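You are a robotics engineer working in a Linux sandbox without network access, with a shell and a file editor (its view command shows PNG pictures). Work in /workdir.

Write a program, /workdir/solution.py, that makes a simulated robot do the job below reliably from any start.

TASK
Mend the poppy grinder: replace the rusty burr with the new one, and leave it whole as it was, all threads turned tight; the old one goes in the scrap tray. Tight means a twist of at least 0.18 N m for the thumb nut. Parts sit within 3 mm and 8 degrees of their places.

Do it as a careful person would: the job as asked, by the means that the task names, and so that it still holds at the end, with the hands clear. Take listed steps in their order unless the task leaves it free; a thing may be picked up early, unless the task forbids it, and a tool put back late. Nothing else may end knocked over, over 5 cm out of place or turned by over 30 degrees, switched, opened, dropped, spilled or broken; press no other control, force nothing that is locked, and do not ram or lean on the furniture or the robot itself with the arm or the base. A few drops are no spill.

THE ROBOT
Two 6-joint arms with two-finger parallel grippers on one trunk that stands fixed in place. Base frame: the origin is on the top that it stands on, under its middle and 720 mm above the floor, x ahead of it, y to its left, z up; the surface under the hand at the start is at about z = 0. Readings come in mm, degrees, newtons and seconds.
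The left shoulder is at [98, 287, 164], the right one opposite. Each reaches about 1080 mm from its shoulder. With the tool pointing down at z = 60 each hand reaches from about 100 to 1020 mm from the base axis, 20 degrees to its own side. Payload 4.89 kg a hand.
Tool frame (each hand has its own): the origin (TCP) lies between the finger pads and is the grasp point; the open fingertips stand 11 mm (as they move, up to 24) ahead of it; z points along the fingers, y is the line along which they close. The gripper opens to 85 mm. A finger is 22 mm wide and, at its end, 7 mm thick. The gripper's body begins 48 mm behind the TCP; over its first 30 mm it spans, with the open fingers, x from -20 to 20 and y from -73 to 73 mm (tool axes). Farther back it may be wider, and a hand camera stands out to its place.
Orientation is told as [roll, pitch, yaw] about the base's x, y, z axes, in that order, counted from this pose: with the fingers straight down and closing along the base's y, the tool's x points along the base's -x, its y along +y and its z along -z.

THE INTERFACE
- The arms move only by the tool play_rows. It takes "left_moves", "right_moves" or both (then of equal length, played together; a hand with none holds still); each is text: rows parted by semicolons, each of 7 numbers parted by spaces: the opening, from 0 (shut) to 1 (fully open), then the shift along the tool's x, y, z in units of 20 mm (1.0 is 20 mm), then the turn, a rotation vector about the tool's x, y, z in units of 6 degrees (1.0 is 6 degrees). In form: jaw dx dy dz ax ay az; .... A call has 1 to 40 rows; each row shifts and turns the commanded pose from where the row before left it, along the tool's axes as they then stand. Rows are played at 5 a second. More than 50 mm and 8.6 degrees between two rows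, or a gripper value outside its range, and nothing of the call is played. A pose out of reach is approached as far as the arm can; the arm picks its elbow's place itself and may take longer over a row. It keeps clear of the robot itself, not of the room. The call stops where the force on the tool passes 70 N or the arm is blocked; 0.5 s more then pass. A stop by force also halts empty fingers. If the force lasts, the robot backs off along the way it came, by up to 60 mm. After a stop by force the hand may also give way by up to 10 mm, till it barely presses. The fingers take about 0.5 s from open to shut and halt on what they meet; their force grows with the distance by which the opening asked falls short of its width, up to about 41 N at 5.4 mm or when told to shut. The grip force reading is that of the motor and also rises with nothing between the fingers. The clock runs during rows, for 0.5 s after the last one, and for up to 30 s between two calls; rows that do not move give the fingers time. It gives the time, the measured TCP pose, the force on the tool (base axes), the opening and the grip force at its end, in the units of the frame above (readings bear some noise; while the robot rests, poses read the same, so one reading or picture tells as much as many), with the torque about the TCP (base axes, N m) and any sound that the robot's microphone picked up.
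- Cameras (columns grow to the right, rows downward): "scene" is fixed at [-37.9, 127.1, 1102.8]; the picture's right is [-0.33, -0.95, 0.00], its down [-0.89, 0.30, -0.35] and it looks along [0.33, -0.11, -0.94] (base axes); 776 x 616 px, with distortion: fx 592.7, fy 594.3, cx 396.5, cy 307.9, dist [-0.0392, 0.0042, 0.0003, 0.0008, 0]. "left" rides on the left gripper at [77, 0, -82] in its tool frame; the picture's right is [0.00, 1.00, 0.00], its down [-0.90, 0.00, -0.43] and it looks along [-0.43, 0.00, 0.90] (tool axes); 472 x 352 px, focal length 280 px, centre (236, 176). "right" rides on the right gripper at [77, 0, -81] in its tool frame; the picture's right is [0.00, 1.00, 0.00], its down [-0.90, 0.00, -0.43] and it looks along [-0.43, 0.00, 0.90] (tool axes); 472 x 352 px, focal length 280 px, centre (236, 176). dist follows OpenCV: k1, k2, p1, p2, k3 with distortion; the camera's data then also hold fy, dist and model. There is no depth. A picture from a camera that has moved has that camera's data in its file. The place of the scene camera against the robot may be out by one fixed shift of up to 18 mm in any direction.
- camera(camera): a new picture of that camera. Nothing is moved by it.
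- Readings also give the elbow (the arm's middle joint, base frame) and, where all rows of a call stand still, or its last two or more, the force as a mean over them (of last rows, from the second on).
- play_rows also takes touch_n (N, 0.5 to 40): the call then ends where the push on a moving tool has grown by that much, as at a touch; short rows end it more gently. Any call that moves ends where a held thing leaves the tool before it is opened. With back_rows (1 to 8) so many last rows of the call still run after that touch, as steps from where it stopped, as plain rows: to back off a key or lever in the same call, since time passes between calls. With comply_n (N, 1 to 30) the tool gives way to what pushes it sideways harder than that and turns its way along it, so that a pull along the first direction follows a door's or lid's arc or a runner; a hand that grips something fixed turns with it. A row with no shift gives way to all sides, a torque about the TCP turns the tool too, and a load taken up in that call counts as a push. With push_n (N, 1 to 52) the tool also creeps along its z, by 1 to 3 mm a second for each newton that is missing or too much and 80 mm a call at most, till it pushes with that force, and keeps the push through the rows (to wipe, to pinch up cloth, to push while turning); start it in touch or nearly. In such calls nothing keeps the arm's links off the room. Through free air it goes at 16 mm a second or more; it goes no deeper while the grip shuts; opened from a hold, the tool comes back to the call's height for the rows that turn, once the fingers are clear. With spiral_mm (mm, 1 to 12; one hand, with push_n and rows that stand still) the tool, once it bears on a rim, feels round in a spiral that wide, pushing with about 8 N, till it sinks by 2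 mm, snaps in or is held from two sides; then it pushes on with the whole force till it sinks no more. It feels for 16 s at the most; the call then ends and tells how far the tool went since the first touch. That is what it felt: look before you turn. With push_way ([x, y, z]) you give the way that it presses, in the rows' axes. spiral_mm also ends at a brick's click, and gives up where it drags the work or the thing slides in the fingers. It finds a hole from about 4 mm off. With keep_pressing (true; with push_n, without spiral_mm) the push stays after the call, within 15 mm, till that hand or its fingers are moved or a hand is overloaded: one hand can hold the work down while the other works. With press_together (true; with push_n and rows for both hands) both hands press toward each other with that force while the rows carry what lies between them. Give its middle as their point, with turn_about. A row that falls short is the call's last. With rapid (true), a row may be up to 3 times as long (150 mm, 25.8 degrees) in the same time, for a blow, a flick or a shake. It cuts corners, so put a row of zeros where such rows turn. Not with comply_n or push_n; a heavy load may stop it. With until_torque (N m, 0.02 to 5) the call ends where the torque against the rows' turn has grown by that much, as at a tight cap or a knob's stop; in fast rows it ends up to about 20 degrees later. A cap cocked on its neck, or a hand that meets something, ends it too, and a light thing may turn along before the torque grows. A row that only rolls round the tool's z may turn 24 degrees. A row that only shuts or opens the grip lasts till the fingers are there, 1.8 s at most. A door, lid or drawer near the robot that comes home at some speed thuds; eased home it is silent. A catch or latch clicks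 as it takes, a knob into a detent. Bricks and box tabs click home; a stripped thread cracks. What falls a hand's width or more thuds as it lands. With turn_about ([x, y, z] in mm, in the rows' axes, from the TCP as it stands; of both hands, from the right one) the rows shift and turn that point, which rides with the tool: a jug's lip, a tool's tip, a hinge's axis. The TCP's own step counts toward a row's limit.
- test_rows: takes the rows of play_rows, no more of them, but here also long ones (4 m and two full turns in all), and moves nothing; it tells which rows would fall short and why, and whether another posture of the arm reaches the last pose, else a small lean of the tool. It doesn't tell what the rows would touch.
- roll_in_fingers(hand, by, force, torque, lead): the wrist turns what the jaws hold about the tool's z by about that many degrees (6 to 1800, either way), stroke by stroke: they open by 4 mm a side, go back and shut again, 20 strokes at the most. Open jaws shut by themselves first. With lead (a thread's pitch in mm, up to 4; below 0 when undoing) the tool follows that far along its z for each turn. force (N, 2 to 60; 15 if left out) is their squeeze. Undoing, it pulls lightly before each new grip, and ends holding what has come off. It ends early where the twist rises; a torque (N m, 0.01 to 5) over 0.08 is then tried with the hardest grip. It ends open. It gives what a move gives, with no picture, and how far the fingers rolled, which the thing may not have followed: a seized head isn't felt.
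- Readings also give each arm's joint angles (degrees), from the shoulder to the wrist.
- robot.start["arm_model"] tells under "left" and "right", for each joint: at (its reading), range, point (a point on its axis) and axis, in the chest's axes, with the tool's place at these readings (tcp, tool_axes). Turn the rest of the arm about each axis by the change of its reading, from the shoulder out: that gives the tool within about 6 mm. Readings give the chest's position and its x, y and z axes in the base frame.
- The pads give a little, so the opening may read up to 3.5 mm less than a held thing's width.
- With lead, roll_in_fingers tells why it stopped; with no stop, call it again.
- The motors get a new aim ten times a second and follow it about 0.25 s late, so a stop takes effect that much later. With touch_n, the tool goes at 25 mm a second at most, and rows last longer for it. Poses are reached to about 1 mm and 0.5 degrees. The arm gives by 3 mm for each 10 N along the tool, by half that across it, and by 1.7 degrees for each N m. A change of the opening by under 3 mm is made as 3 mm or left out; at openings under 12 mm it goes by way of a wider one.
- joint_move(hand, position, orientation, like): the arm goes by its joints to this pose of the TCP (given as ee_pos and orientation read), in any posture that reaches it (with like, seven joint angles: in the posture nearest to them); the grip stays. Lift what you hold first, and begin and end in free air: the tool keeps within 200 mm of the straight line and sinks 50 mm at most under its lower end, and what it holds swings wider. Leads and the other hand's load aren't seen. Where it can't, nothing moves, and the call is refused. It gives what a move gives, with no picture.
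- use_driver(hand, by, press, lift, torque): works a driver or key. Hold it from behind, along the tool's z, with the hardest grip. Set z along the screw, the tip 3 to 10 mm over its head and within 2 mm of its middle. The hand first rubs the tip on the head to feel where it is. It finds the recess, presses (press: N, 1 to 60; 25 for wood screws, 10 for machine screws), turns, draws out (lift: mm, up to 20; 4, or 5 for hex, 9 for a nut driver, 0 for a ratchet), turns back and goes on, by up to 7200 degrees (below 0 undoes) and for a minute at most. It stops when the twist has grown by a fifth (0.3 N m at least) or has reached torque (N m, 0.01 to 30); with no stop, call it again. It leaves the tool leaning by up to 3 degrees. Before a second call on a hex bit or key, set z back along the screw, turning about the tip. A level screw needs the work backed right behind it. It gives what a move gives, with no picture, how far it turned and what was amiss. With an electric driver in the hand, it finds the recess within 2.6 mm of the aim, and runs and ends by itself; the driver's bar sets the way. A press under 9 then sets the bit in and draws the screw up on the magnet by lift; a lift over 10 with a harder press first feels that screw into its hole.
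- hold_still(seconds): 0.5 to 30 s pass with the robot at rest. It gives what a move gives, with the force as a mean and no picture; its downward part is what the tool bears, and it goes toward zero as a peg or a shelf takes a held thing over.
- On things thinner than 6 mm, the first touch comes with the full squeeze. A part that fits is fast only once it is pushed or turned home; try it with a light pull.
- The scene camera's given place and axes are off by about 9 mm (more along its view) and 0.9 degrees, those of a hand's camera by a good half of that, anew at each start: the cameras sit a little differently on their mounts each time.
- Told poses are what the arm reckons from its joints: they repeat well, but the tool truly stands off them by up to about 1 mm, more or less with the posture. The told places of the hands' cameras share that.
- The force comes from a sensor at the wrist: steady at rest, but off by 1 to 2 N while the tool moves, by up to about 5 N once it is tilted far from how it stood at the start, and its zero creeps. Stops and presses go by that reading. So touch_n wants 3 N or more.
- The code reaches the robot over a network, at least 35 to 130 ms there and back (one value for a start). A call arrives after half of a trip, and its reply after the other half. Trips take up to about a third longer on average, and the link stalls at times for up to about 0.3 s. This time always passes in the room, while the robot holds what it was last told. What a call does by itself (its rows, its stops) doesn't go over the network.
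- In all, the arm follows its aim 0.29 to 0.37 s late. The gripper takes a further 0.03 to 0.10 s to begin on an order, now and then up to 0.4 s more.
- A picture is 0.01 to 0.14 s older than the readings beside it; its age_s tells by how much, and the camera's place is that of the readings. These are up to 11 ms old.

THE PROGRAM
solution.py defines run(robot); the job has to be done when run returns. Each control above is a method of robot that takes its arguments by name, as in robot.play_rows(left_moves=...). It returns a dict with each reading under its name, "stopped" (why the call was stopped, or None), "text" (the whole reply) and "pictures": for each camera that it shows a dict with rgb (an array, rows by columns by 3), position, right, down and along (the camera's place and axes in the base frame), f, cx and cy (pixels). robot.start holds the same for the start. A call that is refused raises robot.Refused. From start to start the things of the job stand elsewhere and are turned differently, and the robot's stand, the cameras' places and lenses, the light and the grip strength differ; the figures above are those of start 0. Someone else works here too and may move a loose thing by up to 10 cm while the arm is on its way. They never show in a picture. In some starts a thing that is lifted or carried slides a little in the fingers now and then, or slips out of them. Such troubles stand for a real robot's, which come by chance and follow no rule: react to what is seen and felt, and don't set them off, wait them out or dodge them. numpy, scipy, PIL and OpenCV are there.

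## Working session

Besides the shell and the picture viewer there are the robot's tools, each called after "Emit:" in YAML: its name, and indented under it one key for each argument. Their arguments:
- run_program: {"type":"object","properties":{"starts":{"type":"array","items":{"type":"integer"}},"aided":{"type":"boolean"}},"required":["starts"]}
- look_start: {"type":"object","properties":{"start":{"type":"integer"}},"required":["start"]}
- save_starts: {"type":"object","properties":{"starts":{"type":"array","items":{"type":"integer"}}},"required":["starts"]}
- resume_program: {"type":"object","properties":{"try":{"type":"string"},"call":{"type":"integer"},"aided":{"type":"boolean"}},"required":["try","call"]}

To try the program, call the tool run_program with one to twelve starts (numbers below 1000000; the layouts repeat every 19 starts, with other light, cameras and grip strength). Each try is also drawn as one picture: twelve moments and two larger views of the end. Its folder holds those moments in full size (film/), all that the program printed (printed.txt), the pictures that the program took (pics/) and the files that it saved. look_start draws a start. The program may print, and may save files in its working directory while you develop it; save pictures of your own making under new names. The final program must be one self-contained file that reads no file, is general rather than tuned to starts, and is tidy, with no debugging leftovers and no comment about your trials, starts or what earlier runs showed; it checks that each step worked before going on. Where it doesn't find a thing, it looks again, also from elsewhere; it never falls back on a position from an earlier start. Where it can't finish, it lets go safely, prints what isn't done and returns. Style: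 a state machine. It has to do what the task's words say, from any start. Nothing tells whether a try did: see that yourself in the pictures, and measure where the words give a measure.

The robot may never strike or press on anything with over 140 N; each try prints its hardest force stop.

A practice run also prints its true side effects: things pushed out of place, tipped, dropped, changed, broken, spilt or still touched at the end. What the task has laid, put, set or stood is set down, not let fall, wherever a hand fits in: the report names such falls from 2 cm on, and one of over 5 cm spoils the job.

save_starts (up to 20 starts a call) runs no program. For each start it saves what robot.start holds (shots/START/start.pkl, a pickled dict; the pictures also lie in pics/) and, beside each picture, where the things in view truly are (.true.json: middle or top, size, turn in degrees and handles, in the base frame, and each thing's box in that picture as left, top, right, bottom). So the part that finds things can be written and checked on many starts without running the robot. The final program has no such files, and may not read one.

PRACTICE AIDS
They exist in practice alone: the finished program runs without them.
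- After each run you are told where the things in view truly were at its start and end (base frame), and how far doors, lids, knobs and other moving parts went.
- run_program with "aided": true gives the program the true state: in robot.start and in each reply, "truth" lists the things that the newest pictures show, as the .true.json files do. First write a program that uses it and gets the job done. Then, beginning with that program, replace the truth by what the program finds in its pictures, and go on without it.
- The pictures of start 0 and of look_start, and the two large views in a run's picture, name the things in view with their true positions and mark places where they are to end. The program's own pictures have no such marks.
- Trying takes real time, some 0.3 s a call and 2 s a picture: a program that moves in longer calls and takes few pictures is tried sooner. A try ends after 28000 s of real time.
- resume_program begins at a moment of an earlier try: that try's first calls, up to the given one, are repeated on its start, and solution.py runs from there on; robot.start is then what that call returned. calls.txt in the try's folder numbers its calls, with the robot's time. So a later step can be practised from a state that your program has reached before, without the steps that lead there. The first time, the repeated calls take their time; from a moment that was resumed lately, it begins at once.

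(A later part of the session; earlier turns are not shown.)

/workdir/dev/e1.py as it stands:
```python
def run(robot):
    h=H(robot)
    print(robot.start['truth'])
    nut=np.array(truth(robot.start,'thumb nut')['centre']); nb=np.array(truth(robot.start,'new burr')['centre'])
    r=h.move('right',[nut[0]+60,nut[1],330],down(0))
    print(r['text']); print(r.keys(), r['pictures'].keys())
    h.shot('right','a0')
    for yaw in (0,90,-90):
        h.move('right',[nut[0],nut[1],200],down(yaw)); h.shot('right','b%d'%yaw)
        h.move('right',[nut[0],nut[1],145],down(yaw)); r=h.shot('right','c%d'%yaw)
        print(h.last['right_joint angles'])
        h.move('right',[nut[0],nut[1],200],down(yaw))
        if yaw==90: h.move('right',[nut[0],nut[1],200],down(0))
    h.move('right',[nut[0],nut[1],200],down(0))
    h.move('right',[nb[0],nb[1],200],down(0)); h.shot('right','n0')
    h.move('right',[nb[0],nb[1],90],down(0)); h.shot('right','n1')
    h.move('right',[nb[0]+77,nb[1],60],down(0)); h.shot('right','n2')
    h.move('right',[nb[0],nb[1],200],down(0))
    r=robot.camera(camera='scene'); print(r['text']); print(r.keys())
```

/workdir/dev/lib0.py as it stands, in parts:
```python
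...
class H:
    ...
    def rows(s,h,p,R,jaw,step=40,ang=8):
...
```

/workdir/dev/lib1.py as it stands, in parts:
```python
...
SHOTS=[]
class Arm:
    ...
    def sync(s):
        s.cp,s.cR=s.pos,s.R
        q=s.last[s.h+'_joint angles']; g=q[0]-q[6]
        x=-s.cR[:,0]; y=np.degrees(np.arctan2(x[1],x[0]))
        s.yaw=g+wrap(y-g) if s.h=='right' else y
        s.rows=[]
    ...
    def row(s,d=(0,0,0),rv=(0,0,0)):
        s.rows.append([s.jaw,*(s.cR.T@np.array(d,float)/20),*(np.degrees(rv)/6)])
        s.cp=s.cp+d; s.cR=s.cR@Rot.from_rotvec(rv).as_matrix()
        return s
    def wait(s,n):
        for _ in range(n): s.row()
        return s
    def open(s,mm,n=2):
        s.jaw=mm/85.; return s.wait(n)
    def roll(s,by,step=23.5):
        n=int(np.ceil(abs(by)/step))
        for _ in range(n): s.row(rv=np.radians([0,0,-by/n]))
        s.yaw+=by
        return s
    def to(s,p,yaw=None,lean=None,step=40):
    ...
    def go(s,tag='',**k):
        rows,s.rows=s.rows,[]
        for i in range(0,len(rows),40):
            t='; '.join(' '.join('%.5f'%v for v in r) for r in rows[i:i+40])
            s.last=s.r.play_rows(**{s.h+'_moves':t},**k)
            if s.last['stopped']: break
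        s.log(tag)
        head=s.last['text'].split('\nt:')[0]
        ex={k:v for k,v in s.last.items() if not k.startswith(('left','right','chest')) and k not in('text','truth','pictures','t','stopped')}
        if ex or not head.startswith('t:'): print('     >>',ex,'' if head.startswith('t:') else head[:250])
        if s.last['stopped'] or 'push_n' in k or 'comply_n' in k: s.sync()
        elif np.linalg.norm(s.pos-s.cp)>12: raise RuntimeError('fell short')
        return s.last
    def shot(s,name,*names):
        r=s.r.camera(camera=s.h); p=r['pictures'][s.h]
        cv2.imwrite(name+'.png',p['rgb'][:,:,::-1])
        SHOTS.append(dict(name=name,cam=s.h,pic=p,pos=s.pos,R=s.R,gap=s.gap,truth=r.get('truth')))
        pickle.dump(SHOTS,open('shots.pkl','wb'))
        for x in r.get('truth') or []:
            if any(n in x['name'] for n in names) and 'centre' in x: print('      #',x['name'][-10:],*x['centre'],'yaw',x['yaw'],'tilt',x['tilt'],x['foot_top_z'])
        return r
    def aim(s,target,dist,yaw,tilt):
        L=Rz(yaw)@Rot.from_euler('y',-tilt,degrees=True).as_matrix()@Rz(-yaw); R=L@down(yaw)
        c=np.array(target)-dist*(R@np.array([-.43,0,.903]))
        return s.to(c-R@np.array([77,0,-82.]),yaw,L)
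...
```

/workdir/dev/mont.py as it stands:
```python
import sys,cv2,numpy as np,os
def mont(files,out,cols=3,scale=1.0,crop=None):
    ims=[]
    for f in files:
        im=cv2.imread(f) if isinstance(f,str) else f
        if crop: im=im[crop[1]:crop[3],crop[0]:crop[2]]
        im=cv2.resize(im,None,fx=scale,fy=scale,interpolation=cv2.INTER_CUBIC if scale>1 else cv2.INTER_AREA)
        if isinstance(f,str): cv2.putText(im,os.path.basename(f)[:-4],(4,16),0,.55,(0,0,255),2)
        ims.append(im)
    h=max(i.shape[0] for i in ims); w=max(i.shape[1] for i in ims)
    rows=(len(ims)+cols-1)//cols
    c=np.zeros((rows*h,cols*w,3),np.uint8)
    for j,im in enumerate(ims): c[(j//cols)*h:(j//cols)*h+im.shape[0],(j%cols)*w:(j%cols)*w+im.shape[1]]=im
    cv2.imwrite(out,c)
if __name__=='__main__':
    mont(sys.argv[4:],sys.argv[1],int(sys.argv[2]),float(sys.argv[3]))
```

Emit:
resume_program:
  try: "005_start5"
  call: 63
  aided: true

```text
start 5: the program crashed; ended at 125 s after 18 calls; force stops 0; side effects: none; picture: runs/006_start5/film.png
truly, at the start (base frame, mm): new burr middle [290.0, 255.0, 37.0], turned -40.0 degrees; poppy grinder crank middle [267.0, 45.0, 96.0], turned -94.0 degrees; thrust collar middle [270.0, 87.0, 95.0], turned -94.0 degrees; thumb nut middle [270.0, 87.0, 110.0], turned -94.0 degrees; rusty burr middle [270.0, 87.0, 64.0], turned -94.0 degrees; scrap tray top [450.0, 230.0, 16.0], turned -94.0 degrees; poppy grinder board middle [345.0, 82.0, 6.0], turned -94.0 degrees; poppy grinder middle [265.0, 87.0, 62.0], turned -94.0 degrees; scrap tray middle [450.0, 230.0, 23.0], turned -94.0 degrees
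truly, at the end (base frame, mm): new burr middle [290.0, 255.0, 37.0], turned -40.0 degrees; poppy grinder crank middle [347.0, -46.0, 31.0], turned -94.0 degrees; thrust collar middle [419.0, -10.0, 19.0], turned 3.0 degrees; thumb nut middle [420.0, 61.0, 20.0], turned 113.0 degrees; rusty burr middle [449.0, 230.0, 41.0], turned -94.0 degrees; scrap tray top [450.0, 230.0, 16.0], turned -94.0 degrees; scrap tray middle [450.0, 230.0, 23.0], turned -94.0 degrees; poppy grinder middle [265.0, 87.0, 62.0], turned -94.0 degrees; poppy grinder board middle [345.0, 82.0, 6.0], turned -94.0 degrees
-0.1 -4.1 | e 0.1 -0.2 0.0 | F 0.8 0.3 0.0 | T -0.05 0.12 -0.01 | g 36.3 0.1  
grip           109.6 270.6 86.6 101.7 | 0.1 -0.1 -4.1 | e 0.4 -0.4 -0.3 | F 0.3 -0.3 0.5 | T -0.04 0.06 0.0 | g 16.0 33.1  
      # rusty burr 270.0 87.0 64.0 yaw -94.0 tilt 0 [39.0, 88.0]
lift           110.9 270.6 86.6 111.6 | 0.1 -0.1 -4.1 | e 0.4 -0.4 -0.4 | F -0.1 0.3 -2.2 | T -0.05 -0.01 -0.02 | g 16.0 32.5  
lift           112.7 270.5 86.2 182.0 | 0.1 -0.1 -4.1 | e 0.3 -0.8 0.0 | F 0.2 0.2 -2.0 | T -0.04 0.05 -0.04 | g 16.0 32.4  
      # rusty burr 269.0 87.0 144.0 yaw -94.0 tilt 0 [119.0, 168.0]
carry          114.4 380.4 59.7 129.8 | 0.3 0.2 -4.0 | e 0.4 -0.3 -0.2 | F 0.0 0.1 -1.0 | T -0.01 0.04 -0.01 | g 16.0 32.6  
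left away      117.5 420.4 520.4 301.2 | 0.0 -0.1 -29.7 | e 0.4 0.4 1.2 | F -0.3 -0.7 0.5 | T 0.11 -0.04 0.01 | g 85.0 0.0  
carry          119.5 450.0 230.1 88.6 | 0.4 0.2 -4.0 | e 0.0 0.1 0.6 | F 0.3 0.3 -1.9 | T -0.01 0.06 0.01 | g 16.0 33.0  
down           121.0 449.9 230.0 78.7 | 0.3 0.3 -4.0 | e -0.1 0.0 8.7 | F 0.1 0.3 -1.3 | T -0.03 0.02 0.01 | g 16.0 32.2 stopped in row 4 (right hand): the force on the tool changed by as much as was asked; the  
     >> {'stopped in row 4 (right hand)': "the force on the tool changed by as much as was asked; the commanded pose now lies on the row's line, as far along as the tool got"} 
up             122.6 449.6 230.2 129.5 | 0.1 -0.2 -4.0 | e -0.4 0.2 -0.5 | F -0.1 0.8 -0.7 | T -0.11 0.0 -0.01 | g 41.0 0.0  
      # rusty burr 449.0 230.0 41.0 yaw -94.0 tilt 0 [16.0, 65.0]
over           124.3 300.1 253.5 128.9 | 0.2 -0.5 -9.5 | e 10.1 -1.5 -1.1 | F 0.1 0.2 -0.2 | T -0.01 0.04 -0.01 | g 41.0 0.0  
      # new burr 290.0 255.0 37.0 yaw -40.0 tilt 0 [12.0, 61.0]
down           125.2 300.6 253.4 128.8 | 0.2 -0.4 -9.4 | e 10.6 -1.6 53.8 | F 0.4 0.1 0.2 | T -0.01 0.08 -0.01 | g 41.0 0.0  
Traceback (most recent call last):
  File "solution.py", line 97, in run
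    a.to([290,255,75],step=15).go('down'); a.shot('f1'); a.open(0,1).go('grip'); a.shot('f2','new')
    ~~~~~~~~~~~~~~~~~~~~~~~~~~~~~^^^^^^^^
  File "solution.py", line 68, in go
    elif np.linalg.norm(s.pos-s.cp)>12: raise RuntimeError('fell short')
                                        ^^^^^^^^^^^^^^^^^^^^^^^^^^^^^^^^
RuntimeError: fell short
```

```bash
cd /workdir; d=$(ls -d runs/* | tail -1); echo $d; grep -v '>> {.stopped in' $d/printed.txt | cut -c1-175 | head -52
```

```text
runs/006_start5
left           106.9 341.5 281.5 199.0 | 0.3 -49.9 -110.3 | e 0.4 -0.2 -0.1 | F -3.4 -3.8 1.0 | T 0.42 -0.33 0.21 | g 85.0 0.0  
burr           108.5 270.3 86.8 102.0 | 0.1 -0.1 -4.1 | e 0.1 -0.2 0.0 | F 0.8 0.3 0.0 | T -0.05 0.12 -0.01 | g 36.3 0.1  
grip           109.6 270.6 86.6 101.7 | 0.1 -0.1 -4.1 | e 0.4 -0.4 -0.3 | F 0.3 -0.3 0.5 | T -0.04 0.06 0.0 | g 16.0 33.1  
      # rusty burr 270.0 87.0 64.0 yaw -94.0 tilt 0 [39.0, 88.0]
lift           110.9 270.6 86.6 111.6 | 0.1 -0.1 -4.1 | e 0.4 -0.4 -0.4 | F -0.1 0.3 -2.2 | T -0.05 -0.01 -0.02 | g 16.0 32.5  
lift           112.7 270.5 86.2 182.0 | 0.1 -0.1 -4.1 | e 0.3 -0.8 0.0 | F 0.2 0.2 -2.0 | T -0.04 0.05 -0.04 | g 16.0 32.4  
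      # rusty burr 269.0 87.0 144.0 yaw -94.0 tilt 0 [119.0, 168.0]
carry          114.4 380.4 59.7 129.8 | 0.3 0.2 -4.0 | e 0.4 -0.3 -0.2 | F 0.0 0.1 -1.0 | T -0.01 0.04 -0.01 | g 16.0 32.6  
left away      117.5 420.4 520.4 301.2 | 0.0 -0.1 -29.7 | e 0.4 0.4 1.2 | F -0.3 -0.7 0.5 | T 0.11 -0.04 0.01 | g 85.0 0.0  
carry          119.5 450.0 230.1 88.6 | 0.4 0.2 -4.0 | e 0.0 0.1 0.6 | F 0.3 0.3 -1.9 | T -0.01 0.06 0.01 | g 16.0 33.0  
down           121.0 449.9 230.0 78.7 | 0.3 0.3 -4.0 | e -0.1 0.0 8.7 | F 0.1 0.3 -1.3 | T -0.03 0.02 0.01 | g 16.0 32.2 stopped in row 4 (right hand): the force on the tool c
up             122.6 449.6 230.2 129.5 | 0.1 -0.2 -4.0 | e -0.4 0.2 -0.5 | F -0.1 0.8 -0.7 | T -0.11 0.0 -0.01 | g 41.0 0.0  
      # rusty burr 449.0 230.0 41.0 yaw -94.0 tilt 0 [16.0, 65.0]
over           124.3 300.1 253.5 128.9 | 0.2 -0.5 -9.5 | e 10.1 -1.5 -1.1 | F 0.1 0.2 -0.2 | T -0.01 0.04 -0.01 | g 41.0 0.0  
      # new burr 290.0 255.0 37.0 yaw -40.0 tilt 0 [12.0, 61.0]
down           125.2 300.6 253.4 128.8 | 0.2 -0.4 -9.4 | e 10.6 -1.6 53.8 | F 0.4 0.1 0.2 | T -0.01 0.08 -0.01 | g 41.0 0.0  
Traceback (most recent call last):
  File "solution.py", line 97, in run
    a.to([290,255,75],step=15).go('down'); a.shot('f1'); a.open(0,1).go('grip'); a.shot('f2','new')
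    ~~~~~~~~~~~~~~~~~~~~~~~~~~~~~^^^^^^^^
  File "solution.py", line 68, in go
    elif np.linalg.norm(s.pos-s.cp)>12: raise RuntimeError('fell short')
                                        ^^^^^^^^^^^^^^^^^^^^^^^^^^^^^^^^
RuntimeError: fell short
```

```bash
cd /workdir; ls runs dev; tail -5 runs/006_start5/calls.txt; ls runs/006_start5/film
```

```text
dev:
e1.py
e2.py
e3.py
e4.py
e5.py
lib0.py
lib1.py
mont.py

runs:
002_start5
003_start5
004_start5
005_start5
006_start5
77 122.6 s play_rows
78 122.6 s camera
79 124.3 s play_rows
80 124.3 s camera
81 125.2 s play_rows
00_0s.png
01_16s.png
02_24s.png
03_41s.png
04_59s.png
05_69s.png
06_75s.png
07_87s.png
08_99s.png
09_111s.png
10_117s.png
11_125s.png
```

View /workdir/runs/006_start5/film.png

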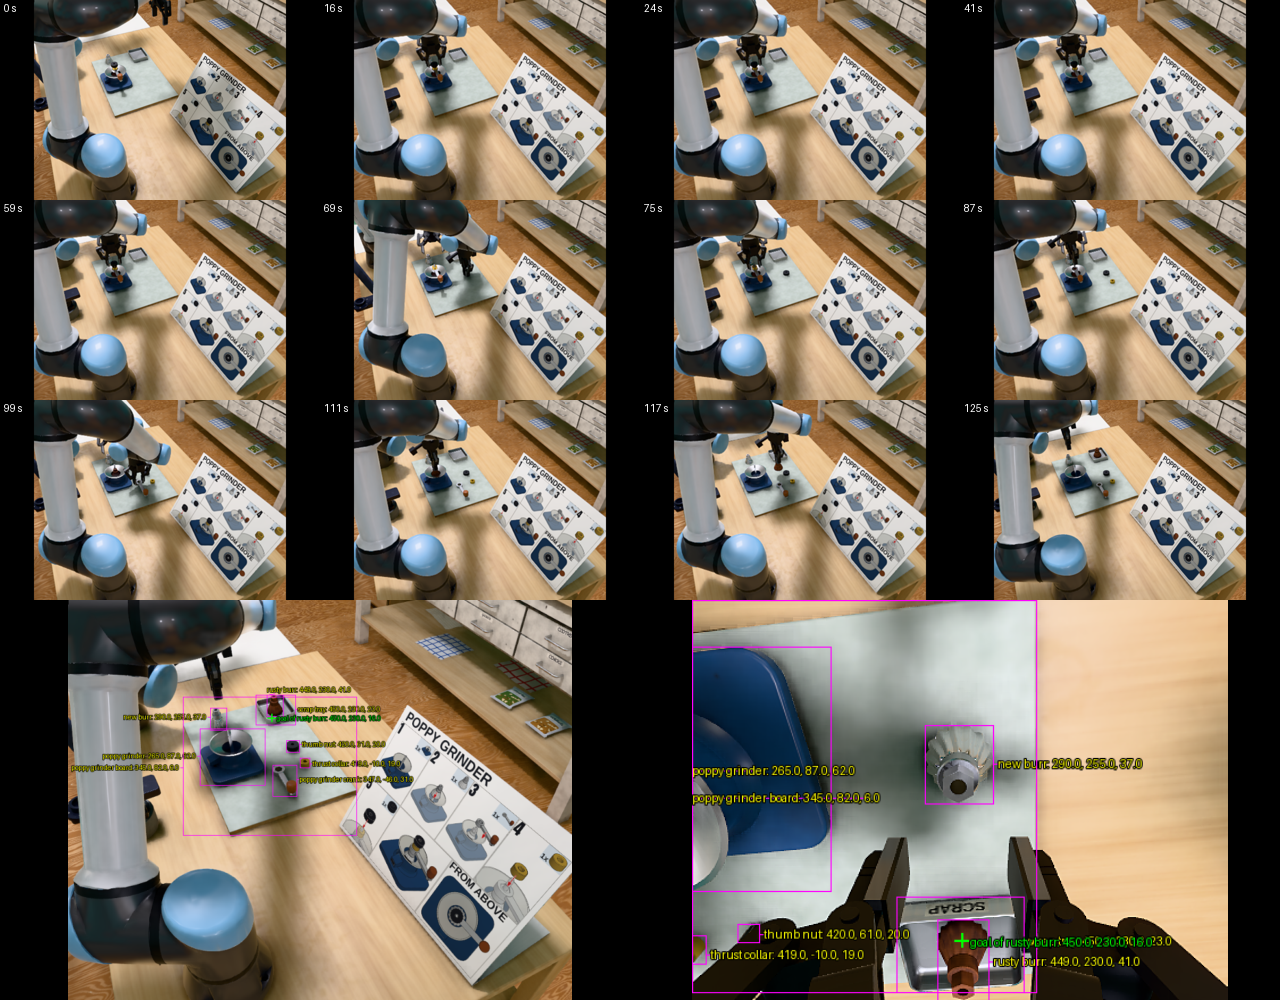

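```bash
cd /workdir; cat > dev/e6.py <<'EOF'
def test(a,pts,verbose=False):
    out=[]
    for (x,y,z,yaw) in pts:
        a.sync(); a.to([x,y,250],yaw,step=49).to([x,y,z],step=49)
        t='; '.join(' '.join('%.4f'%v for v in r) for r in a.rows[:40]); a.sync()
        r=a.r.test_rows(right_moves=t)
        out.append(r['text'])
        print((x,y,z,yaw),r['text'][:230 if verbose else 130].replace('\n',' '))
def swing(l,to):
    p=l.cp-[60,420,0]; a0=np.degrees(np.arctan2(p[1],p[0])); r0=np.hypot(*p[:2]); y0=l.yaw; z0=p[2]
    n=int(abs(to-a0)/5.5)+1
    for i in range(1,n+1):
        u=i/n; an=a0+(to-a0)*u; r=r0+(450-r0)*u
        l.to([60+r*np.cos(np.radians(an)),420+r*np.sin(np.radians(an)),z0+(400-z0)*min(1,3*u)],y0+an-a0,step=50)
    l.go('swing'); print(l.last['left_joint angles'],l.last['left_elbow'])
def run(robot):
    a=Arm(robot,'right'); l=Arm(robot,'left')
    a.open(46,0).to([300,100,300],0).go('mid')
    pts=[(290,255,75,-10),(132,184,75,0),(132,184,75,120),(226,310,75,0),(226,310,75,90),(226,310,75,180),(200,380,75,90),(130,280,75,120)]
    test(a,pts,True)
    swing(l,125)
    test(a,pts)
    test(a,[(159,36,102,y) for y in (-100,-45,0,45,90,135,180,210)]+[(130,36,102,0),(100,36,102,90),(100,36,40,180),(520,330,80,0),(560,400,80,0),(600,300,40,0),(300,-200,40,0),(150,-150,40,0)])
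    r=robot.camera(camera='scene'); cv2.imwrite('sc.png',r['pictures']['scene']['rgb'][:,:,::-1])
    l.shot('l0')
    for i,(yaw,t) in enumerate([(0,0),(0,-14)]):
        a.jaw=1; a.aim([330,70,0],520,yaw,t).go('ov'); a.shot('o%d'%i)
EOF
cat dev/lib1.py dev/e6.py > solution.py
```

```text
(no output)
```

Emit:
run_program:
  starts: [14,12,17]
  aided: true

```text
start 14: the program ran to its end; ended at 15 s after 40 calls; force stops 0; side effects: none; picture: runs/007_start14/film.png
truly, at the start (base frame, mm): new burr middle [132.0, 184.0, 37.0], turned -67.0 degrees; poppy grinder crank middle [157.0, -6.0, 96.0], turned -93.0 degrees; thrust collar middle [159.0, 36.0, 95.0], turned -93.0 degrees; thumb nut middle [159.0, 36.0, 110.0], turned -93.0 degrees; rusty burr middle [159.0, 36.0, 64.0], turned -93.0 degrees; poppy grinder board middle [234.0, 32.0, 6.0], turned -93.0 degrees; scrap tray middle [276.0, 249.0, 23.0], turned -14.0 degrees; poppy grinder middle [154.0, 36.0, 62.0], turned -93.0 degrees
truly, at the end (base frame, mm): new burr middle [132.0, 184.0, 37.0], turned -67.0 degrees; poppy grinder crank middle [157.0, -6.0, 96.0], turned -93.0 degrees; thrust collar middle [159.0, 36.0, 95.0], turned -93.0 degrees; thumb nut middle [159.0, 36.0, 110.0], turned -93.0 degrees; rusty burr middle [159.0, 36.0, 64.0], turned -93.0 degrees; scrap tray top [276.0, 249.0, 16.0], turned -14.0 degrees; poppy grinder middle [154.0, 36.0, 62.0], turned -93.0 degrees; poppy grinder board middle [234.0, 32.0, 6.0], turned -93.0 degrees; scrap tray middle [276.0, 249.0, 23.0], turned -14.0 degrees
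, 15 (row 13: the arm would meet the other arm; short by 4.0 mm and 0.0 degrees; no clear posture reaches the last pose from here; it does with the tool turned by [0.0, 30.0, 0.0] degrees abo
(200, 380, 75, 90) right hand would fall short: row 11, 12, 13 (row 11: the arm would meet the other arm; short by 15.0 mm and 0.0 degrees; no clear posture reaches the last pose from here; it does with the tool turned by [0.0, 30.0, 0.0] degrees ab
(130, 280, 75, 120) right hand would fall short: row 9, 10, 11, 12, 13, 14 (row 9: the arm would meet the other arm; short by 38.0 mm and 7.0 degrees; no clear posture reaches the last pose from here)
swing          8.7 -196.8 788.4 400.4 | 0.0 0.2 121.2 | e 1.3 -0.2 0.4 | F 0.0 0.9 -0.1 | T -0.14 -0.01 0.02 | g 85.1 0.0  
[-142.2, -7.9, 0.0, 89.5, 81.4, 90.1, -21.0] [110.0, 390.1, 584.8]
(290, 255, 75, -10) every row is in reach
(132, 184, 75, 0) every row is in reach
(132, 184, 75, 120) every row is in reach
(226, 310, 75, 0) every row is in reach
(226, 310, 75, 90) every row is in reach
(226, 310, 75, 180) every row is in reach
(200, 380, 75, 90) right hand would fall short: row 9, 12, 13 (row 9: the arm would meet the other arm; short by 31.0 mm and 6.0 degrees; no clear po
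(130, 280, 75, 120) every row is in reach
(159, 36, 102, -100) every row is in reach
(159, 36, 102, -45) every row is in reach
(159, 36, 102, 0) every row is in reach
(159, 36, 102, 45) every row is in reach
(159, 36, 102, 90) every row is in reach
(159, 36, 102, 135) every row is in reach
(159, 36, 102, 180) every row is in reach
(159, 36, 102, 210) every row is in reach
(130, 36, 102, 0) every row is in reach
(100, 36, 102, 90) every row is in reach
(100, 36, 40, 180) every row is in reach
(520, 330, 80, 0) right hand would fall short: row 7 (row 7: joint 3 at its end (1 is at the shoulder); short by 22.0 mm and 0.0 degrees; another po
(560, 400, 80, 0) right hand would fall short: row 7, 8, 9 (row 7: joint 3 at its end (1 is at the shoulder); short by 20.0 mm and 0.0 degrees; no c
(600, 300, 40, 0) right hand would fall short: row 8 (row 8: joint 3 at its end (1 is at the shoulder); short by 46.0 mm and 0.0 degrees; another po
(300, -200, 40, 0) every row is in reach
(150, -150, 40, 0) every row is in reach
ov             13.2 184.2 69.6 387.4 | 0.1 -0.1 0.0 | e 0.8 -0.4 -0.2 | F 0.8 0.4 -0.1 | T -0.04 0.1 0.01 | g 85.1 0.0  
ov             14.6 283.0 69.4 410.7 | 0.0 14.5 0.1 | e 1.5 -0.6 -0.8 | F 0.0 -0.2 0.2 | T 0.01 -0.02 0.01 | g 85.1 0.0

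start 12: the program ran to its end; ended at 15 s after 40 calls; force stops 0; side effects: none; picture: runs/007_start12/film.png
truly, at the start (base frame, mm): new burr middle [292.0, 236.0, 31.0], turned 4.0 degrees; poppy grinder crank middle [207.0, -38.0, 96.0], turned -94.0 degrees; thrust collar middle [210.0, 3.0, 95.0], turned -94.0 degrees; thumb nut middle [210.0, 3.0, 110.0], turned -94.0 degrees; rusty burr middle [210.0, 3.0, 64.0], turned -94.0 degrees; scrap tray top [391.0, 145.0, 16.0], turned -94.0 degrees; scrap tray middle [391.0, 145.0, 23.0], turned -94.0 degrees; poppy grinder board middle [284.0, -2.0, 6.0], turned -94.0 degrees
truly, at the end (base frame, mm): new burr middle [292.0, 236.0, 31.0], turned 4.0 degrees; poppy grinder crank middle [207.0, -38.0, 96.0], turned -94.0 degrees; thrust collar middle [210.0, 3.0, 95.0], turned -94.0 degrees; thumb nut middle [210.0, 3.0, 110.0], turned -94.0 degrees; rusty burr middle [210.0, 3.0, 64.0], turned -94.0 degrees; scrap tray top [391.0, 145.0, 16.0], turned -94.0 degrees; poppy grinder middle [205.0, 4.0, 62.0], turned -94.0 degrees; poppy grinder board middle [284.0, -2.0, 6.0], turned -94.0 degrees; scrap tray middle [391.0, 145.0, 23.0], turned -94.0 degrees
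osture reaches the last pose from here; it does with the tool turned by [-15.0, 0.0, 0.0] degrees about the b
(226, 310, 75, 90) every row is in reach
(226, 310, 75, 180) every row is in reach
(200, 380, 75, 90) right hand would fall short: row 9, 12, 13 (row 9: the arm would meet the other arm; short by 26.0 mm and 5.0 degrees; no clear posture reaches the last pose from here; it does with the tool turned by [0.0, 15.0, 0.0] degrees abou
(130, 280, 75, 120) right hand would fall short: row 10, 11, 12, 13, 14 (row 10: the arm would meet the other arm; short by 31.0 mm and 6.0 degrees; no clear posture reaches the last pose from here)
swing          9.2 -198.3 787.6 399.7 | -0.3 0.3 144.6 | e -0.2 -1.0 -0.3 | F 0.8 -0.7 -0.5 | T 0.09 0.12 0.0 | g 85.2 0.1  
[-142.6, -7.9, 0.0, 89.5, 81.3, 89.7, 2.0] [110.0, 390.1, 585.0]
(290, 255, 75, -10) every row is in reach
(132, 184, 75, 0) every row is in reach
(132, 184, 75, 120) every row is in reach
(226, 310, 75, 0) every row is in reach
(226, 310, 75, 90) every row is in reach
(226, 310, 75, 180) every row is in reach
(200, 380, 75, 90) right hand would fall short: row 9, 12, 13 (row 9: the arm would meet the other arm; short by 31.0 mm and 6.0 degrees; no clear po
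(130, 280, 75, 120) every row is in reach
(159, 36, 102, -100) every row is in reach
(159, 36, 102, -45) every row is in reach
(159, 36, 102, 0) every row is in reach
(159, 36, 102, 45) every row is in reach
(159, 36, 102, 90) every row is in reach
(159, 36, 102, 135) every row is in reach
(159, 36, 102, 180) every row is in reach
(159, 36, 102, 210) every row is in reach
(130, 36, 102, 0) every row is in reach
(100, 36, 102, 90) every row is in reach
(100, 36, 40, 180) every row is in reach
(520, 330, 80, 0) right hand would fall short: row 7 (row 7: joint 3 at its end (1 is at the shoulder); short by 21.0 mm and 0.0 degrees; another po
(560, 400, 80, 0) right hand would fall short: row 7, 8, 9 (row 7: joint 3 at its end (1 is at the shoulder); short by 20.0 mm and 0.0 degrees; no c
(600, 300, 40, 0) right hand would fall short: row 8 (row 8: joint 3 at its end (1 is at the shoulder); short by 46.0 mm and 0.0 degrees; another po
(300, -200, 40, 0) every row is in reach
(150, -150, 40, 0) every row is in reach
ov             13.3 183.6 69.2 387.6 | 0.1 -0.2 0.0 | e 0.2 -0.8 0.0 | F 0.2 0.1 -0.3 | T 0.0 0.04 -0.01 | g 85.2 0.1  
ov             14.9 282.4 69.3 411.3 | 0.0 14.2 0.0 | e 0.9 -0.7 -0.2 | F -0.1 0.2 -1.0 | T -0.03 -0.01 -0.03 | g 85.2 0.1

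start 17: the program ran to its end; ended at 12 s after 40 calls; force stops 0; side effects: none; picture: runs/007_start17/film.png
truly, at the start (base frame, mm): new burr middle [208.0, -65.0, 37.0], turned -105.0 degrees; poppy grinder crank middle [260.0, 20.0, 96.0], turned -96.0 degrees; thrust collar middle [264.0, 62.0, 95.0], turned -96.0 degrees; thumb nut middle [264.0, 61.0, 110.0], turned -96.0 degrees; rusty burr middle [264.0, 61.0, 64.0], turned -96.0 degrees; scrap tray top [404.0, 265.0, 16.0], turned 114.0 degrees; scrap tray middle [404.0, 265.0, 23.0], turned 114.0 degrees; poppy grinder board middle [339.0, 53.0, 6.0], turned -96.0 degrees; poppy grinder middle [259.0, 62.0, 62.0], turned -96.0 degrees
truly, at the end (base frame, mm): new burr middle [208.0, -65.0, 37.0], turned -105.0 degrees; poppy grinder crank middle [260.0, 20.0, 96.0], turned -96.0 degrees; thumb nut middle [264.0, 61.0, 110.0], turned -96.0 degrees; rusty burr middle [264.0, 61.0, 64.0], turned -96.0 degrees; scrap tray top [404.0, 265.0, 16.0], turned 114.0 degrees; poppy grinder middle [259.0, 62.0, 62.0], turned -96.0 degrees; poppy grinder board middle [339.0, 53.0, 6.0], turned -96.0 degrees
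 12, 13, 14, 15 (row 10: the arm would meet the other arm; short by 4.0 mm and 1.0 degrees; no clear posture reaches the last pose from here; it does with the tool turned by [-11.0, 11.0, 0.
(200, 380, 75, 90) right hand would fall short: row 6, 7, 8, 9, 10, 11, 12, 13 (row 6: the arm would meet the other arm; short by 4.0 mm and 1.0 degrees; no clear posture reaches the last pose from here; it does with the tool turned by [0.0, 15.0, 0
(130, 280, 75, 120) right hand would fall short: row 8, 9, 10, 11, 12, 13, 14 (row 8: the arm would meet the other arm; short by 43.0 mm and 8.0 degrees; no clear posture reaches the last pose from here)
swing          8.2 -198.4 788.6 399.2 | -0.2 -0.1 123.4 | e -0.3 -0.0 -0.8 | F 0.5 0.2 0.2 | T -0.02 0.1 0.01 | g 85.3 0.1  
[-142.5, -7.9, 0.0, 89.7, 81.8, 89.8, -19.1] [111.1, 390.0, 584.9]
(290, 255, 75, -10) every row is in reach
(132, 184, 75, 0) every row is in reach
(132, 184, 75, 120) every row is in reach
(226, 310, 75, 0) every row is in reach
(226, 310, 75, 90) every row is in reach
(226, 310, 75, 180) every row is in reach
(200, 380, 75, 90) right hand would fall short: row 9, 12, 13 (row 9: the arm would meet the other arm; short by 30.0 mm and 6.0 degrees; no clear po
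(130, 280, 75, 120) every row is in reach
(159, 36, 102, -100) every row is in reach
(159, 36, 102, -45) every row is in reach
(159, 36, 102, 0) every row is in reach
(159, 36, 102, 45) every row is in reach
(159, 36, 102, 90) every row is in reach
(159, 36, 102, 135) every row is in reach
(159, 36, 102, 180) every row is in reach
(159, 36, 102, 210) every row is in reach
(130, 36, 102, 0) every row is in reach
(100, 36, 102, 90) every row is in reach
(100, 36, 40, 180) every row is in reach
(520, 330, 80, 0) right hand would fall short: row 7 (row 7: joint 3 at its end (1 is at the shoulder); short by 22.0 mm and 0.0 degrees; another po
(560, 400, 80, 0) right hand would fall short: row 7, 8, 9 (row 7: joint 3 at its end (1 is at the shoulder); short by 20.0 mm and 0.0 degrees; no c
(600, 300, 40, 0) right hand would fall short: row 8 (row 8: joint 3 at its end (1 is at the shoulder); short by 47.0 mm and 0.0 degrees; another po
(300, -200, 40, 0) every row is in reach
(150, -150, 40, 0) every row is in reach
ov             11.0 183.8 69.7 388.2 | 0.1 -0.1 0.0 | e 0.4 -0.3 0.6 | F 0.9 0.1 -0.5 | T -0.01 0.14 0.0 | g 85.3 0.1  
ov             12.4 282.0 69.6 411.7 | 0.0 14.2 0.0 | e 0.5 -0.4 0.2 | F 0.5 0.9 -0.6 | T -0.13 0.1 0.02 | g 85.3 0.1
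```

```bash
cd /workdir; ls -d runs/* | tail -3; ls -l --time-style=full-iso runs/*_start1[247]/printed.txt runs/*_start1[247]/o1.png;  cat runs/*_start14/printed.txt
```

```text
runs/007_start12
runs/007_start14
runs/007_start17
-rw-r--r-- 1 agent agent 223363 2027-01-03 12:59:42.518933517 +0000 runs/007_start12/o1.png
-rw-r--r-- 1 agent agent   3303 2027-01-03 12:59:41.930933496 +0000 runs/007_start12/printed.txt
-rw-r--r-- 1 agent agent 255423 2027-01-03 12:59:42.982933534 +0000 runs/007_start14/o1.png
-rw-r--r-- 1 agent agent   3598 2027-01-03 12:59:42.399844712 +0000 runs/007_start14/printed.txt
-rw-r--r-- 1 agent agent 222004 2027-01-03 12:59:39.802933418 +0000 runs/007_start17/o1.png
-rw-r--r-- 1 agent agent   3652 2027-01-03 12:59:39.187097574 +0000 runs/007_start17/printed.txt
mid            1.7 299.7 100.4 300.4 | 0.0 -0.2 0.0 | e -0.3 0.4 0.4 | F 0.0 0.6 -0.2 | T -0.06 0.01 0.0 | g 46.5 0.1  
(290, 255, 75, -10) every row is in reach
(132, 184, 75, 0) right hand would fall short: row 4, 5, 6, 7, 8 (row 4: the arm would meet the other arm; short by 15.0 mm and 0.0 degrees; no clear posture reaches the last pose from here; it does with the tool turned by [30.0, 0.0, 0.0] degrees 
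(132, 184, 75, 120) right hand would fall short: row 8, 10, 11, 12 (row 8: the arm would meet the other arm; short by 6.0 mm and 1.0 degrees; no clear posture reaches the last pose from here; it does with the tool turned by [8.0, 29.0, 0.0] degrees a
(226, 310, 75, 0) right hand would fall short: row 7, 8, 9 (row 7: the arm would meet the other arm; short by 38.0 mm and 0.0 degrees; no clear posture reaches the last pose from here)
(226, 310, 75, 90) right hand would fall short: row 9, 10, 11, 12 (row 9: the arm would meet the other arm; short by 18.0 mm and 0.0 degrees; no clear posture reaches the last pose from here)
(226, 310, 75, 180) right hand would fall short: row 13, 14, 15 (row 13: the arm would meet the other arm; short by 4.0 mm and 0.0 degrees; no clear posture reaches the last pose from here; it does with the tool turned by [0.0, 30.0, 0.0] degrees abo
(200, 380, 75, 90) right hand would fall short: row 11, 12, 13 (row 11: the arm would meet the other arm; short by 15.0 mm and 0.0 degrees; no clear posture reaches the last pose from here; it does with the tool turned by [0.0, 30.0, 0.0] degrees ab
(130, 280, 75, 120) right hand would fall short: row 9, 10, 11, 12, 13, 14 (row 9: the arm would meet the other arm; short by 38.0 mm and 7.0 degrees; no clear posture reaches the last pose from here)
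swing          8.7 -196.8 788.4 400.4 | 0.0 0.2 121.2 | e 1.3 -0.2 0.4 | F 0.0 0.9 -0.1 | T -0.14 -0.01 0.02 | g 85.1 0.0  
[-142.2, -7.9, 0.0, 89.5, 81.4, 90.1, -21.0] [110.0, 390.1, 584.8]
(290, 255, 75, -10) every row is in reach
(132, 184, 75, 0) every row is in reach
(132, 184, 75, 120) every row is in reach
(226, 310, 75, 0) every row is in reach
(226, 310, 75, 90) every row is in reach
(226, 310, 75, 180) every row is in reach
(200, 380, 75, 90) right hand would fall short: row 9, 12, 13 (row 9: the arm would meet the other arm; short by 31.0 mm and 6.0 degrees; no clear po
(130, 280, 75, 120) every row is in reach
(159, 36, 102, -100) every row is in reach
(159, 36, 102, -45) every row is in reach
(159, 36, 102, 0) every row is in reach
(159, 36, 102, 45) every row is in reach
(159, 36, 102, 90) every row is in reach
(159, 36, 102, 135) every row is in reach
(159, 36, 102, 180) every row is in reach
(159, 36, 102, 210) every row is in reach
(130, 36, 102, 0) every row is in reach
(100, 36, 102, 90) every row is in reach
(100, 36, 40, 180) every row is in reach
(520, 330, 80, 0) right hand would fall short: row 7 (row 7: joint 3 at its end (1 is at the shoulder); short by 22.0 mm and 0.0 degrees; another po
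(560, 400, 80, 0) right hand would fall short: row 7, 8, 9 (row 7: joint 3 at its end (1 is at the shoulder); short by 20.0 mm and 0.0 degrees; no c
(600, 300, 40, 0) right hand would fall short: row 8 (row 8: joint 3 at its end (1 is at the shoulder); short by 46.0 mm and 0.0 degrees; another po
(300, -200, 40, 0) every row is in reach
(150, -150, 40, 0) every row is in reach
ov             13.2 184.2 69.6 387.4 | 0.1 -0.1 0.0 | e 0.8 -0.4 -0.2 | F 0.8 0.4 -0.1 | T -0.04 0.1 0.01 | g 85.1 0.0  
ov             14.6 283.0 69.4 410.7 | 0.0 14.5 0.1 | e 1.5 -0.6 -0.8 | F 0.0 -0.2 0.2 | T 0.01 -0.02 0.01 | g 85.1 0.0  
```

```bash
cd /workdir/runs; python3 ../dev/mont.py ../tmp/m.png 3 1.1 007_start14/o0.png 007_start12/o0.png 007_start17/o0.png 007_start14/o1.png 007_start12/o1.png 007_start17/o1.png 007_start14/l0.png 007_start12/l0.png 007_start17/l0.png
```

```text
(no output)
```

View /workdir/tmp/m.png

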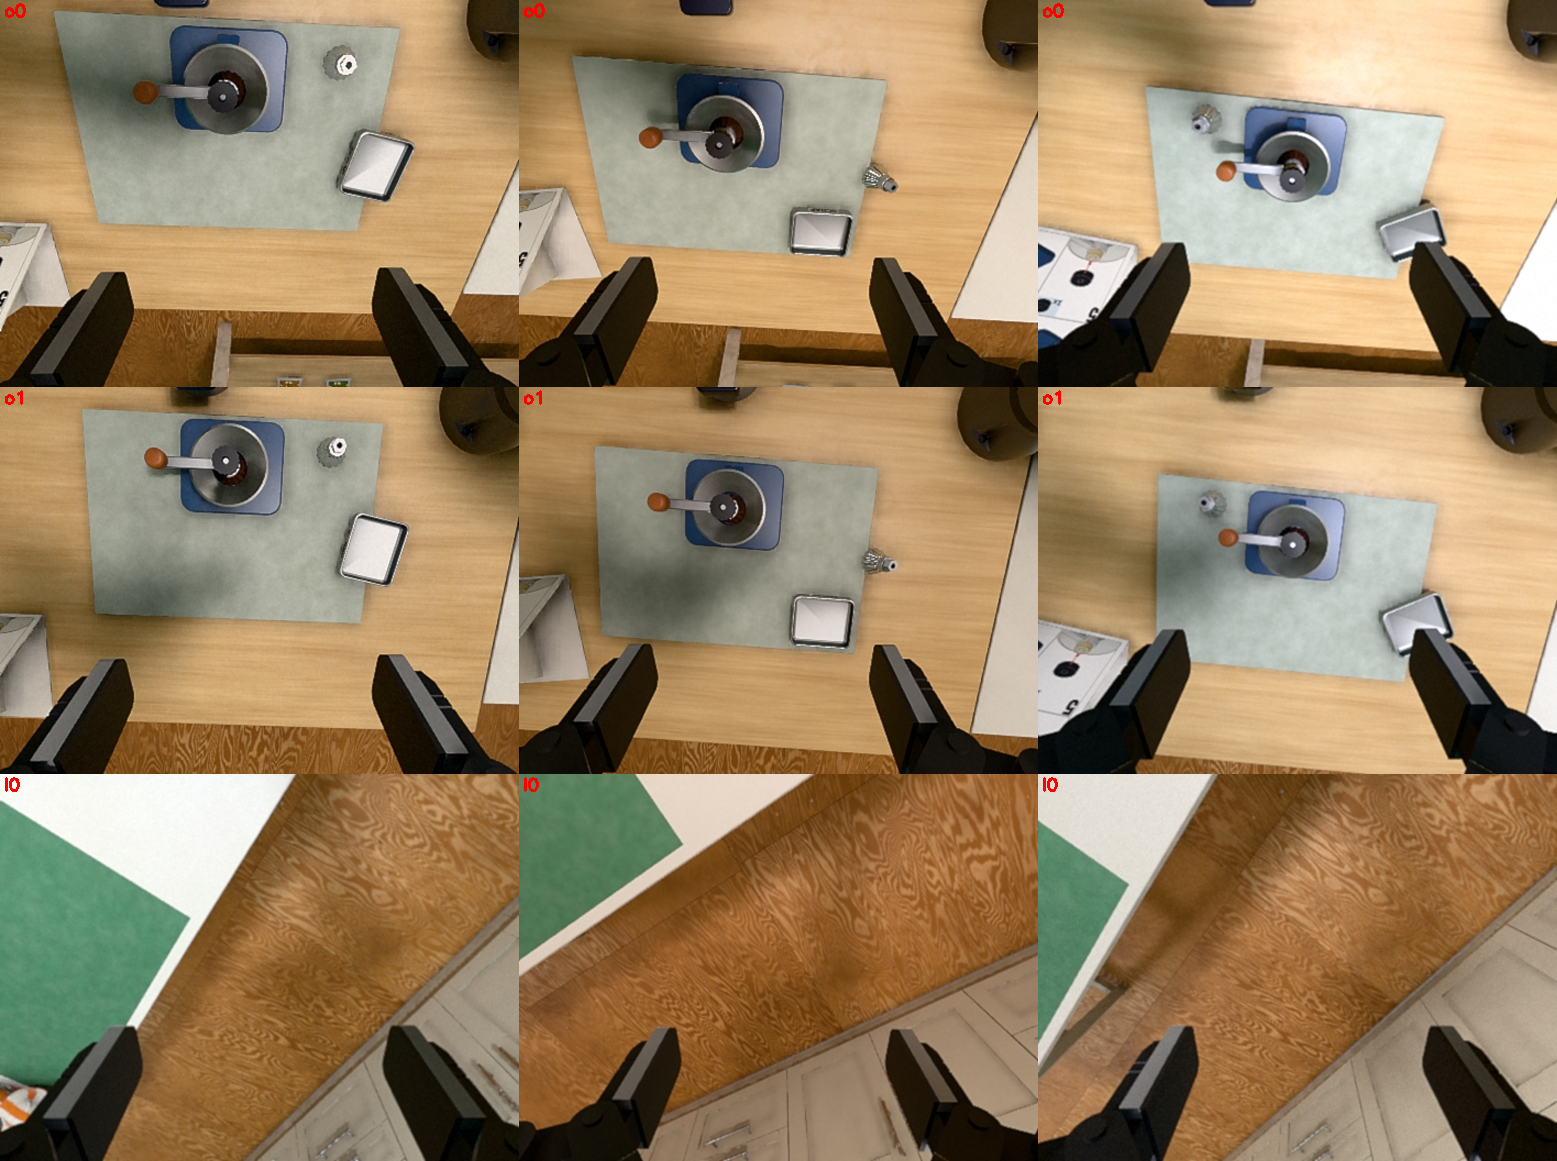

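```bash
cd /workdir; python3 - <<'EOF'
s=open('dev/lib1.py').read()
s=s.replace("""        cv2.imwrite(name+'.png',p['rgb'][:,:,::-1])
        SHOTS.append(dict(name=name,cam=s.h,pic=p,pos=s.pos,R=s.R,gap=s.gap,truth=r.get('truth')))
        pickle.dump(SHOTS,open('shots.pkl','wb'))""","""        name='%02d_%s'%(len(SHOTS),name); SHOTS.append(name)
        pickle.dump(dict(name=name,cam=s.h,pic=p,pos=s.pos,R=s.R,gap=s.gap,truth=r.get('truth')),open('s_'+name+'.pkl','wb'))""")
s=s.replace("""        if ex or not head""","""        ex={k:v for k,v in ex.items() if not k.startswith('stopped in')}
        if ex or not head""")
s=s.replace("if s.last['stopped'] or 'push_n' in k or 'comply_n' in k: s.sync()","""if s.last['stopped'] or 'push_n' in k or 'comply_n' in k: s.sync()""")
open('dev/lib1.py','w').write(s)
EOF
cat > dev/e7.py <<'EOF'
def swing(l,to=132):
    p=l.cp-[60,420,0]; a0=np.degrees(np.arctan2(p[1],p[0])); r0=np.hypot(*p[:2]); y0=l.yaw; z0=p[2]
    n=int(abs(to-a0)/4.8)+1
    for i in range(1,n+1):
        u=i/n; an=a0+(to-a0)*u; r=r0+(540-r0)*u
        l.to([60+r*np.cos(np.radians(an)),420+r*np.sin(np.radians(an)),z0+(400-z0)*min(1,3*u)],y0+an-a0,step=50)
    l.go('swing')
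def run(robot):
    a=Arm(robot,'right'); l=Arm(robot,'left'); swing(l)
    K={}
    def look(name,*n):
        r=a.shot(name,*n)
        for t in r['truth']:
            if 'centre' in t:
                o=K.get(t['name'])
                if o and a.last['right_finger_force']<5 and np.linalg.norm(np.subtract(o['centre'],t['centre']))>3 and t['name'] not in held: print('   MOVED',t['name'],o['centre'],t['centre'],t['tilt'])
                K[t['name']]=t
        held.clear()
    held=set()
    C=lambda n:np.array(K[n]['centre'])
    NUT,COL,CR,OLD,NEW,TRAY='thumb nut','thrust collar','poppy grinder crank','rusty burr','new burr','scrap tray'
    def fix(p,yaw=None):
        a.to(p,yaw).go('go'); e=np.array(p)-a.pos
        if np.hypot(*e[:2])>.35: a.cp=a.cp-e; a.to(p).go('fix')
    def near(yaw,per): 
        q=a.last['right_joint angles'][0]; c=[yaw+k*per for k in range(-8,9) if abs(yaw+k*per-q)<150]
        return min(c,key=lambda v:abs(v-a.yaw))
    a.jaw=1; a.to([200,70,390],0).go('ov'); look('ov0'); a.aim([370,100,0],520,0,-14).go('ov'); look('ov1')
    x,y,_=C(NUT); g=K[NUT]['yaw']; u=np.array([np.cos(np.radians(g)),np.sin(np.radians(g)),0]); v=np.array([-u[1],u[0],0]); G=np.array([x,y,0]); Z=np.array([0,0,1.])
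    q1=lambda:a.last['right_joint angles'][0]
    for yaw,z in ((20,230),(110,160),(200,200),(-10,160),(-100,165)):
        a.to([x,y,z],yaw).go('cal'); look('cal')
    lo=q1()-158
    a.open(46,0).to([x,y,150],lo).to([x,y,126],step=12).go('over')
    z=126
    for i in range(10):
        a.open(0,1).roll(316).to([x,y,z+4]).wait(1).go('stroke')
        if a.pos[2]>z+3.0 and a.F[2]>-4: break
        z+=1.25*316/360
        a.to([x,y,z]).open(44,1).roll(-316)
    def check(name,w):
        look('hold_'+name.split()[-1],name); held.add(name)
        if abs(a.gap-w)>3.5: raise RuntimeError('LOST '+name)
    def put(name,p,zt,w,yaw=None,high=150):
        a.to([*p[:2],high],yaw).to([*p[:2],zt+10]).go('carry'); check(name,w); a.to([*p[:2],zt-8],step=5).go('down',touch_n=4)
        a.open(w+20).to([*p[:2],zt+45]).go('up'); look('put_'+name.split()[-1],name)
    a.to([x,y,150],step=10).go('lift'); check(NUT,31.5)
    put(NUT,G+175*v+10*u,36,31.5,120)
    a.to([*a.cp[:2],150]).to([x,y,160],g+180).go('over'); look('stack_collar')
    a.open(40,0).to([x,y,114.5],step=15).open(0,1).go('collar'); a.to([x,y,148],step=8).go('lift'); check(COL,24)
    put(COL,G+175*v+85*u,38,24,60)
    a.to([*a.cp[:2],150]).to([x,y,160],g).go('over'); look('stack_crank')
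    a.open(46,0).to([x,y,102],step=15).open(0,1).go('crank'); a.to([x,y,114],step=4).to([x,y,145],step=12).go('lift'); check(CR,31)
    put(CR,G+108*v+30*u,37,31)
    a.to([*a.cp[:2],150]).to([x,y,160],g+90).go('over'); look('stack_old')
    a.open(36,0).to([x,y,102],step=15).open(0,1).go('burr'); a.to([x,y,112],step=4).to([x,y,182],step=14).go('lift'); check(OLD,16)
    t=C(TRAY); d=np.array([np.cos(np.radians(a.yaw)),np.sin(np.radians(a.yaw)),0])
    a.to([*(t+20*d)[:2],190]).go('to tray'); look('tray',TRAY); t=C(TRAY)
    a.to([*t[:2],130]).go('to tray'); look('tray',TRAY); t=C(TRAY)
    put(OLD,t,79,16,high=130)
    b=C(NEW); a.jaw=1; a.to([*a.cp[:2],190]).to([*b[:2],190],60).go('to new'); look('new',NEW); b=C(NEW)
    for yaw in (130,0):
        a.to([*b[:2],150],yaw).go('new'); look('new',NEW); b=C(NEW)
    if K[NEW]['tilt']>3:
        ti=np.radians(K[NEW]['tilt']); ax=np.cos(ti)*Z-np.sin(ti)*u; L=Rot.from_rotvec(np.cross(Z,ax)/np.sin(ti)*ti).as_matrix()
        a.to(b+ax*85,g+90,L).go('tilted'); look('new_t',NEW)
        a.open(50,0).to(b+ax*27,lean=L,step=12).open(0,1).go('neck'); look('hold_neck',NEW)
        p=G+90*v-115*u; a.to(a.cp+60*Z,lean=L).to([*p[:2],120]).to([*p[:2],75]).go('carry'); a.to([*p[:2],50],step=5).go('down',touch_n=4)
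        a.open(50).to([*p[:2],125]).go('up'); held.add(NEW); look('new',NEW); b=C(NEW)
    hy=near(K[NEW]['yaw']+30,60)
    a.open(50,0).to([*b[:2],125],hy+90).go('new'); look('new',NEW); b=C(NEW)
    a.to([*b[:2],63],step=15).open(0,1).go('neck'); look('hold_neck',NEW)
    a.open(44,1).to([*b[:2],75]).to([*b[:2],75],hy).open(0,1).go('hex'); check(NEW,16)
    a.to([*b[:2],183]).go('lift'); fix([x,y,181],near(g+90,60)); check(NEW,16)
    def insert(ztouch,zseat,step=4):
        a.to([*a.cp[:2],ztouch-7],step=2.5).go('enter',touch_n=4)
        if a.last['stopped']:
            a.wait(5).go('SPIRAL',push_n=6,spiral_mm=4); print(a.last['text'][:300])
        a.to([*a.cp[:2],zseat-5],step=step).go('seat',touch_n=6)
    insert(175,102,5); look('seated',NEW)
    a.open(36).to([x,y,160]).go('up'); look('stack_new',NEW)
    def fetch(name,p_of,zt,w,yaw_of,twice):
        p=p_of(); a.open(w+24,0).to([*a.cp[:2],max(a.cp[2],150)]).to([*p[:2],150],yaw_of()).to([*p[:2],zt+55]).go('to '+name[-6:]); look('see_'+name.split()[-1],name); p=p_of()
        a.to([*p[:2],zt+30],yaw_of()).to([*p[:2],zt],step=12).open(0,1).go('grip')
        if twice: a.open(w+14,1).roll(-90 if a.yaw>q1() else 90).open(0,1).go('grip2')
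        check(name,w)
    def hub():
        an=np.radians(K[CR]['yaw']); return C(CR)-41.3*np.array([np.cos(an),np.sin(an),0])
    fetch(CR,hub,37,31,lambda:K[CR]['yaw'],False)
    a.to([*a.cp[:2],143]).go('lift'); fix([x,y,143],g); check(CR,31)
    a.to([x,y,118],step=10).go('down'); insert(113,102); look('seated',CR,NEW)
    a.open(46).to([x,y,160]).go('up'); look('stack_crank',CR,NEW)
    fetch(COL,lambda:C(COL),37.5,24,lambda:0,True)
    a.to([*a.cp[:2],145]).go('lift'); fix([x,y,143],g+180); check(COL,24)
    insert(137.5,116); look('seated',COL,CR)
    a.open(42).to([x,y,160]).go('up'); look('stack_collar',COL,CR)
    fetch(NUT,lambda:C(NUT),36.5,31.5,lambda:110,True)
    a.to([*a.cp[:2],145]).go('lift'); hi=lo+316; fix([x,y,143],hi); check(NUT,31.5)
    a.to([*a.cp[:2],125],step=2.5).go('enter',touch_n=4); look('seated',NUT,COL)
    a.row([0,0,-1.5]); z=a.pos[2]
    for i in range(12):
        a.open(0,1).roll(-316,23.5 if i<4 else 12).go('screw',until_torque=.12)
        if a.last['stopped']: break
        a.row([0,0,4]).wait(1).go('pull'); look('nut',NUT,CR)
        if a.F[2]>-4: a.row([0,0,-4]).roll(316).go('NOT CAUGHT'); continue
        a.row([0,0,-4+(1.0 if i==0 else -1.1)]).open(44,1).roll(316)
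    look('nut',NUT,CR)
    for i in range(25):
        if a.yaw<lo+6: a.open(44,1).roll(120).open(0,1)
        a.roll(-4).wait(2).go('tight')
        if abs(a.last['right_wrist_torque'][2])>.33: break
    look('nut',NUT,CR)
    a.open(50).to([x,y,200]).go('up'); look('end',NUT,CR,COL,NEW)
EOF
cat dev/lib1.py dev/e7.py > solution.py
```

```text
(no output)
```

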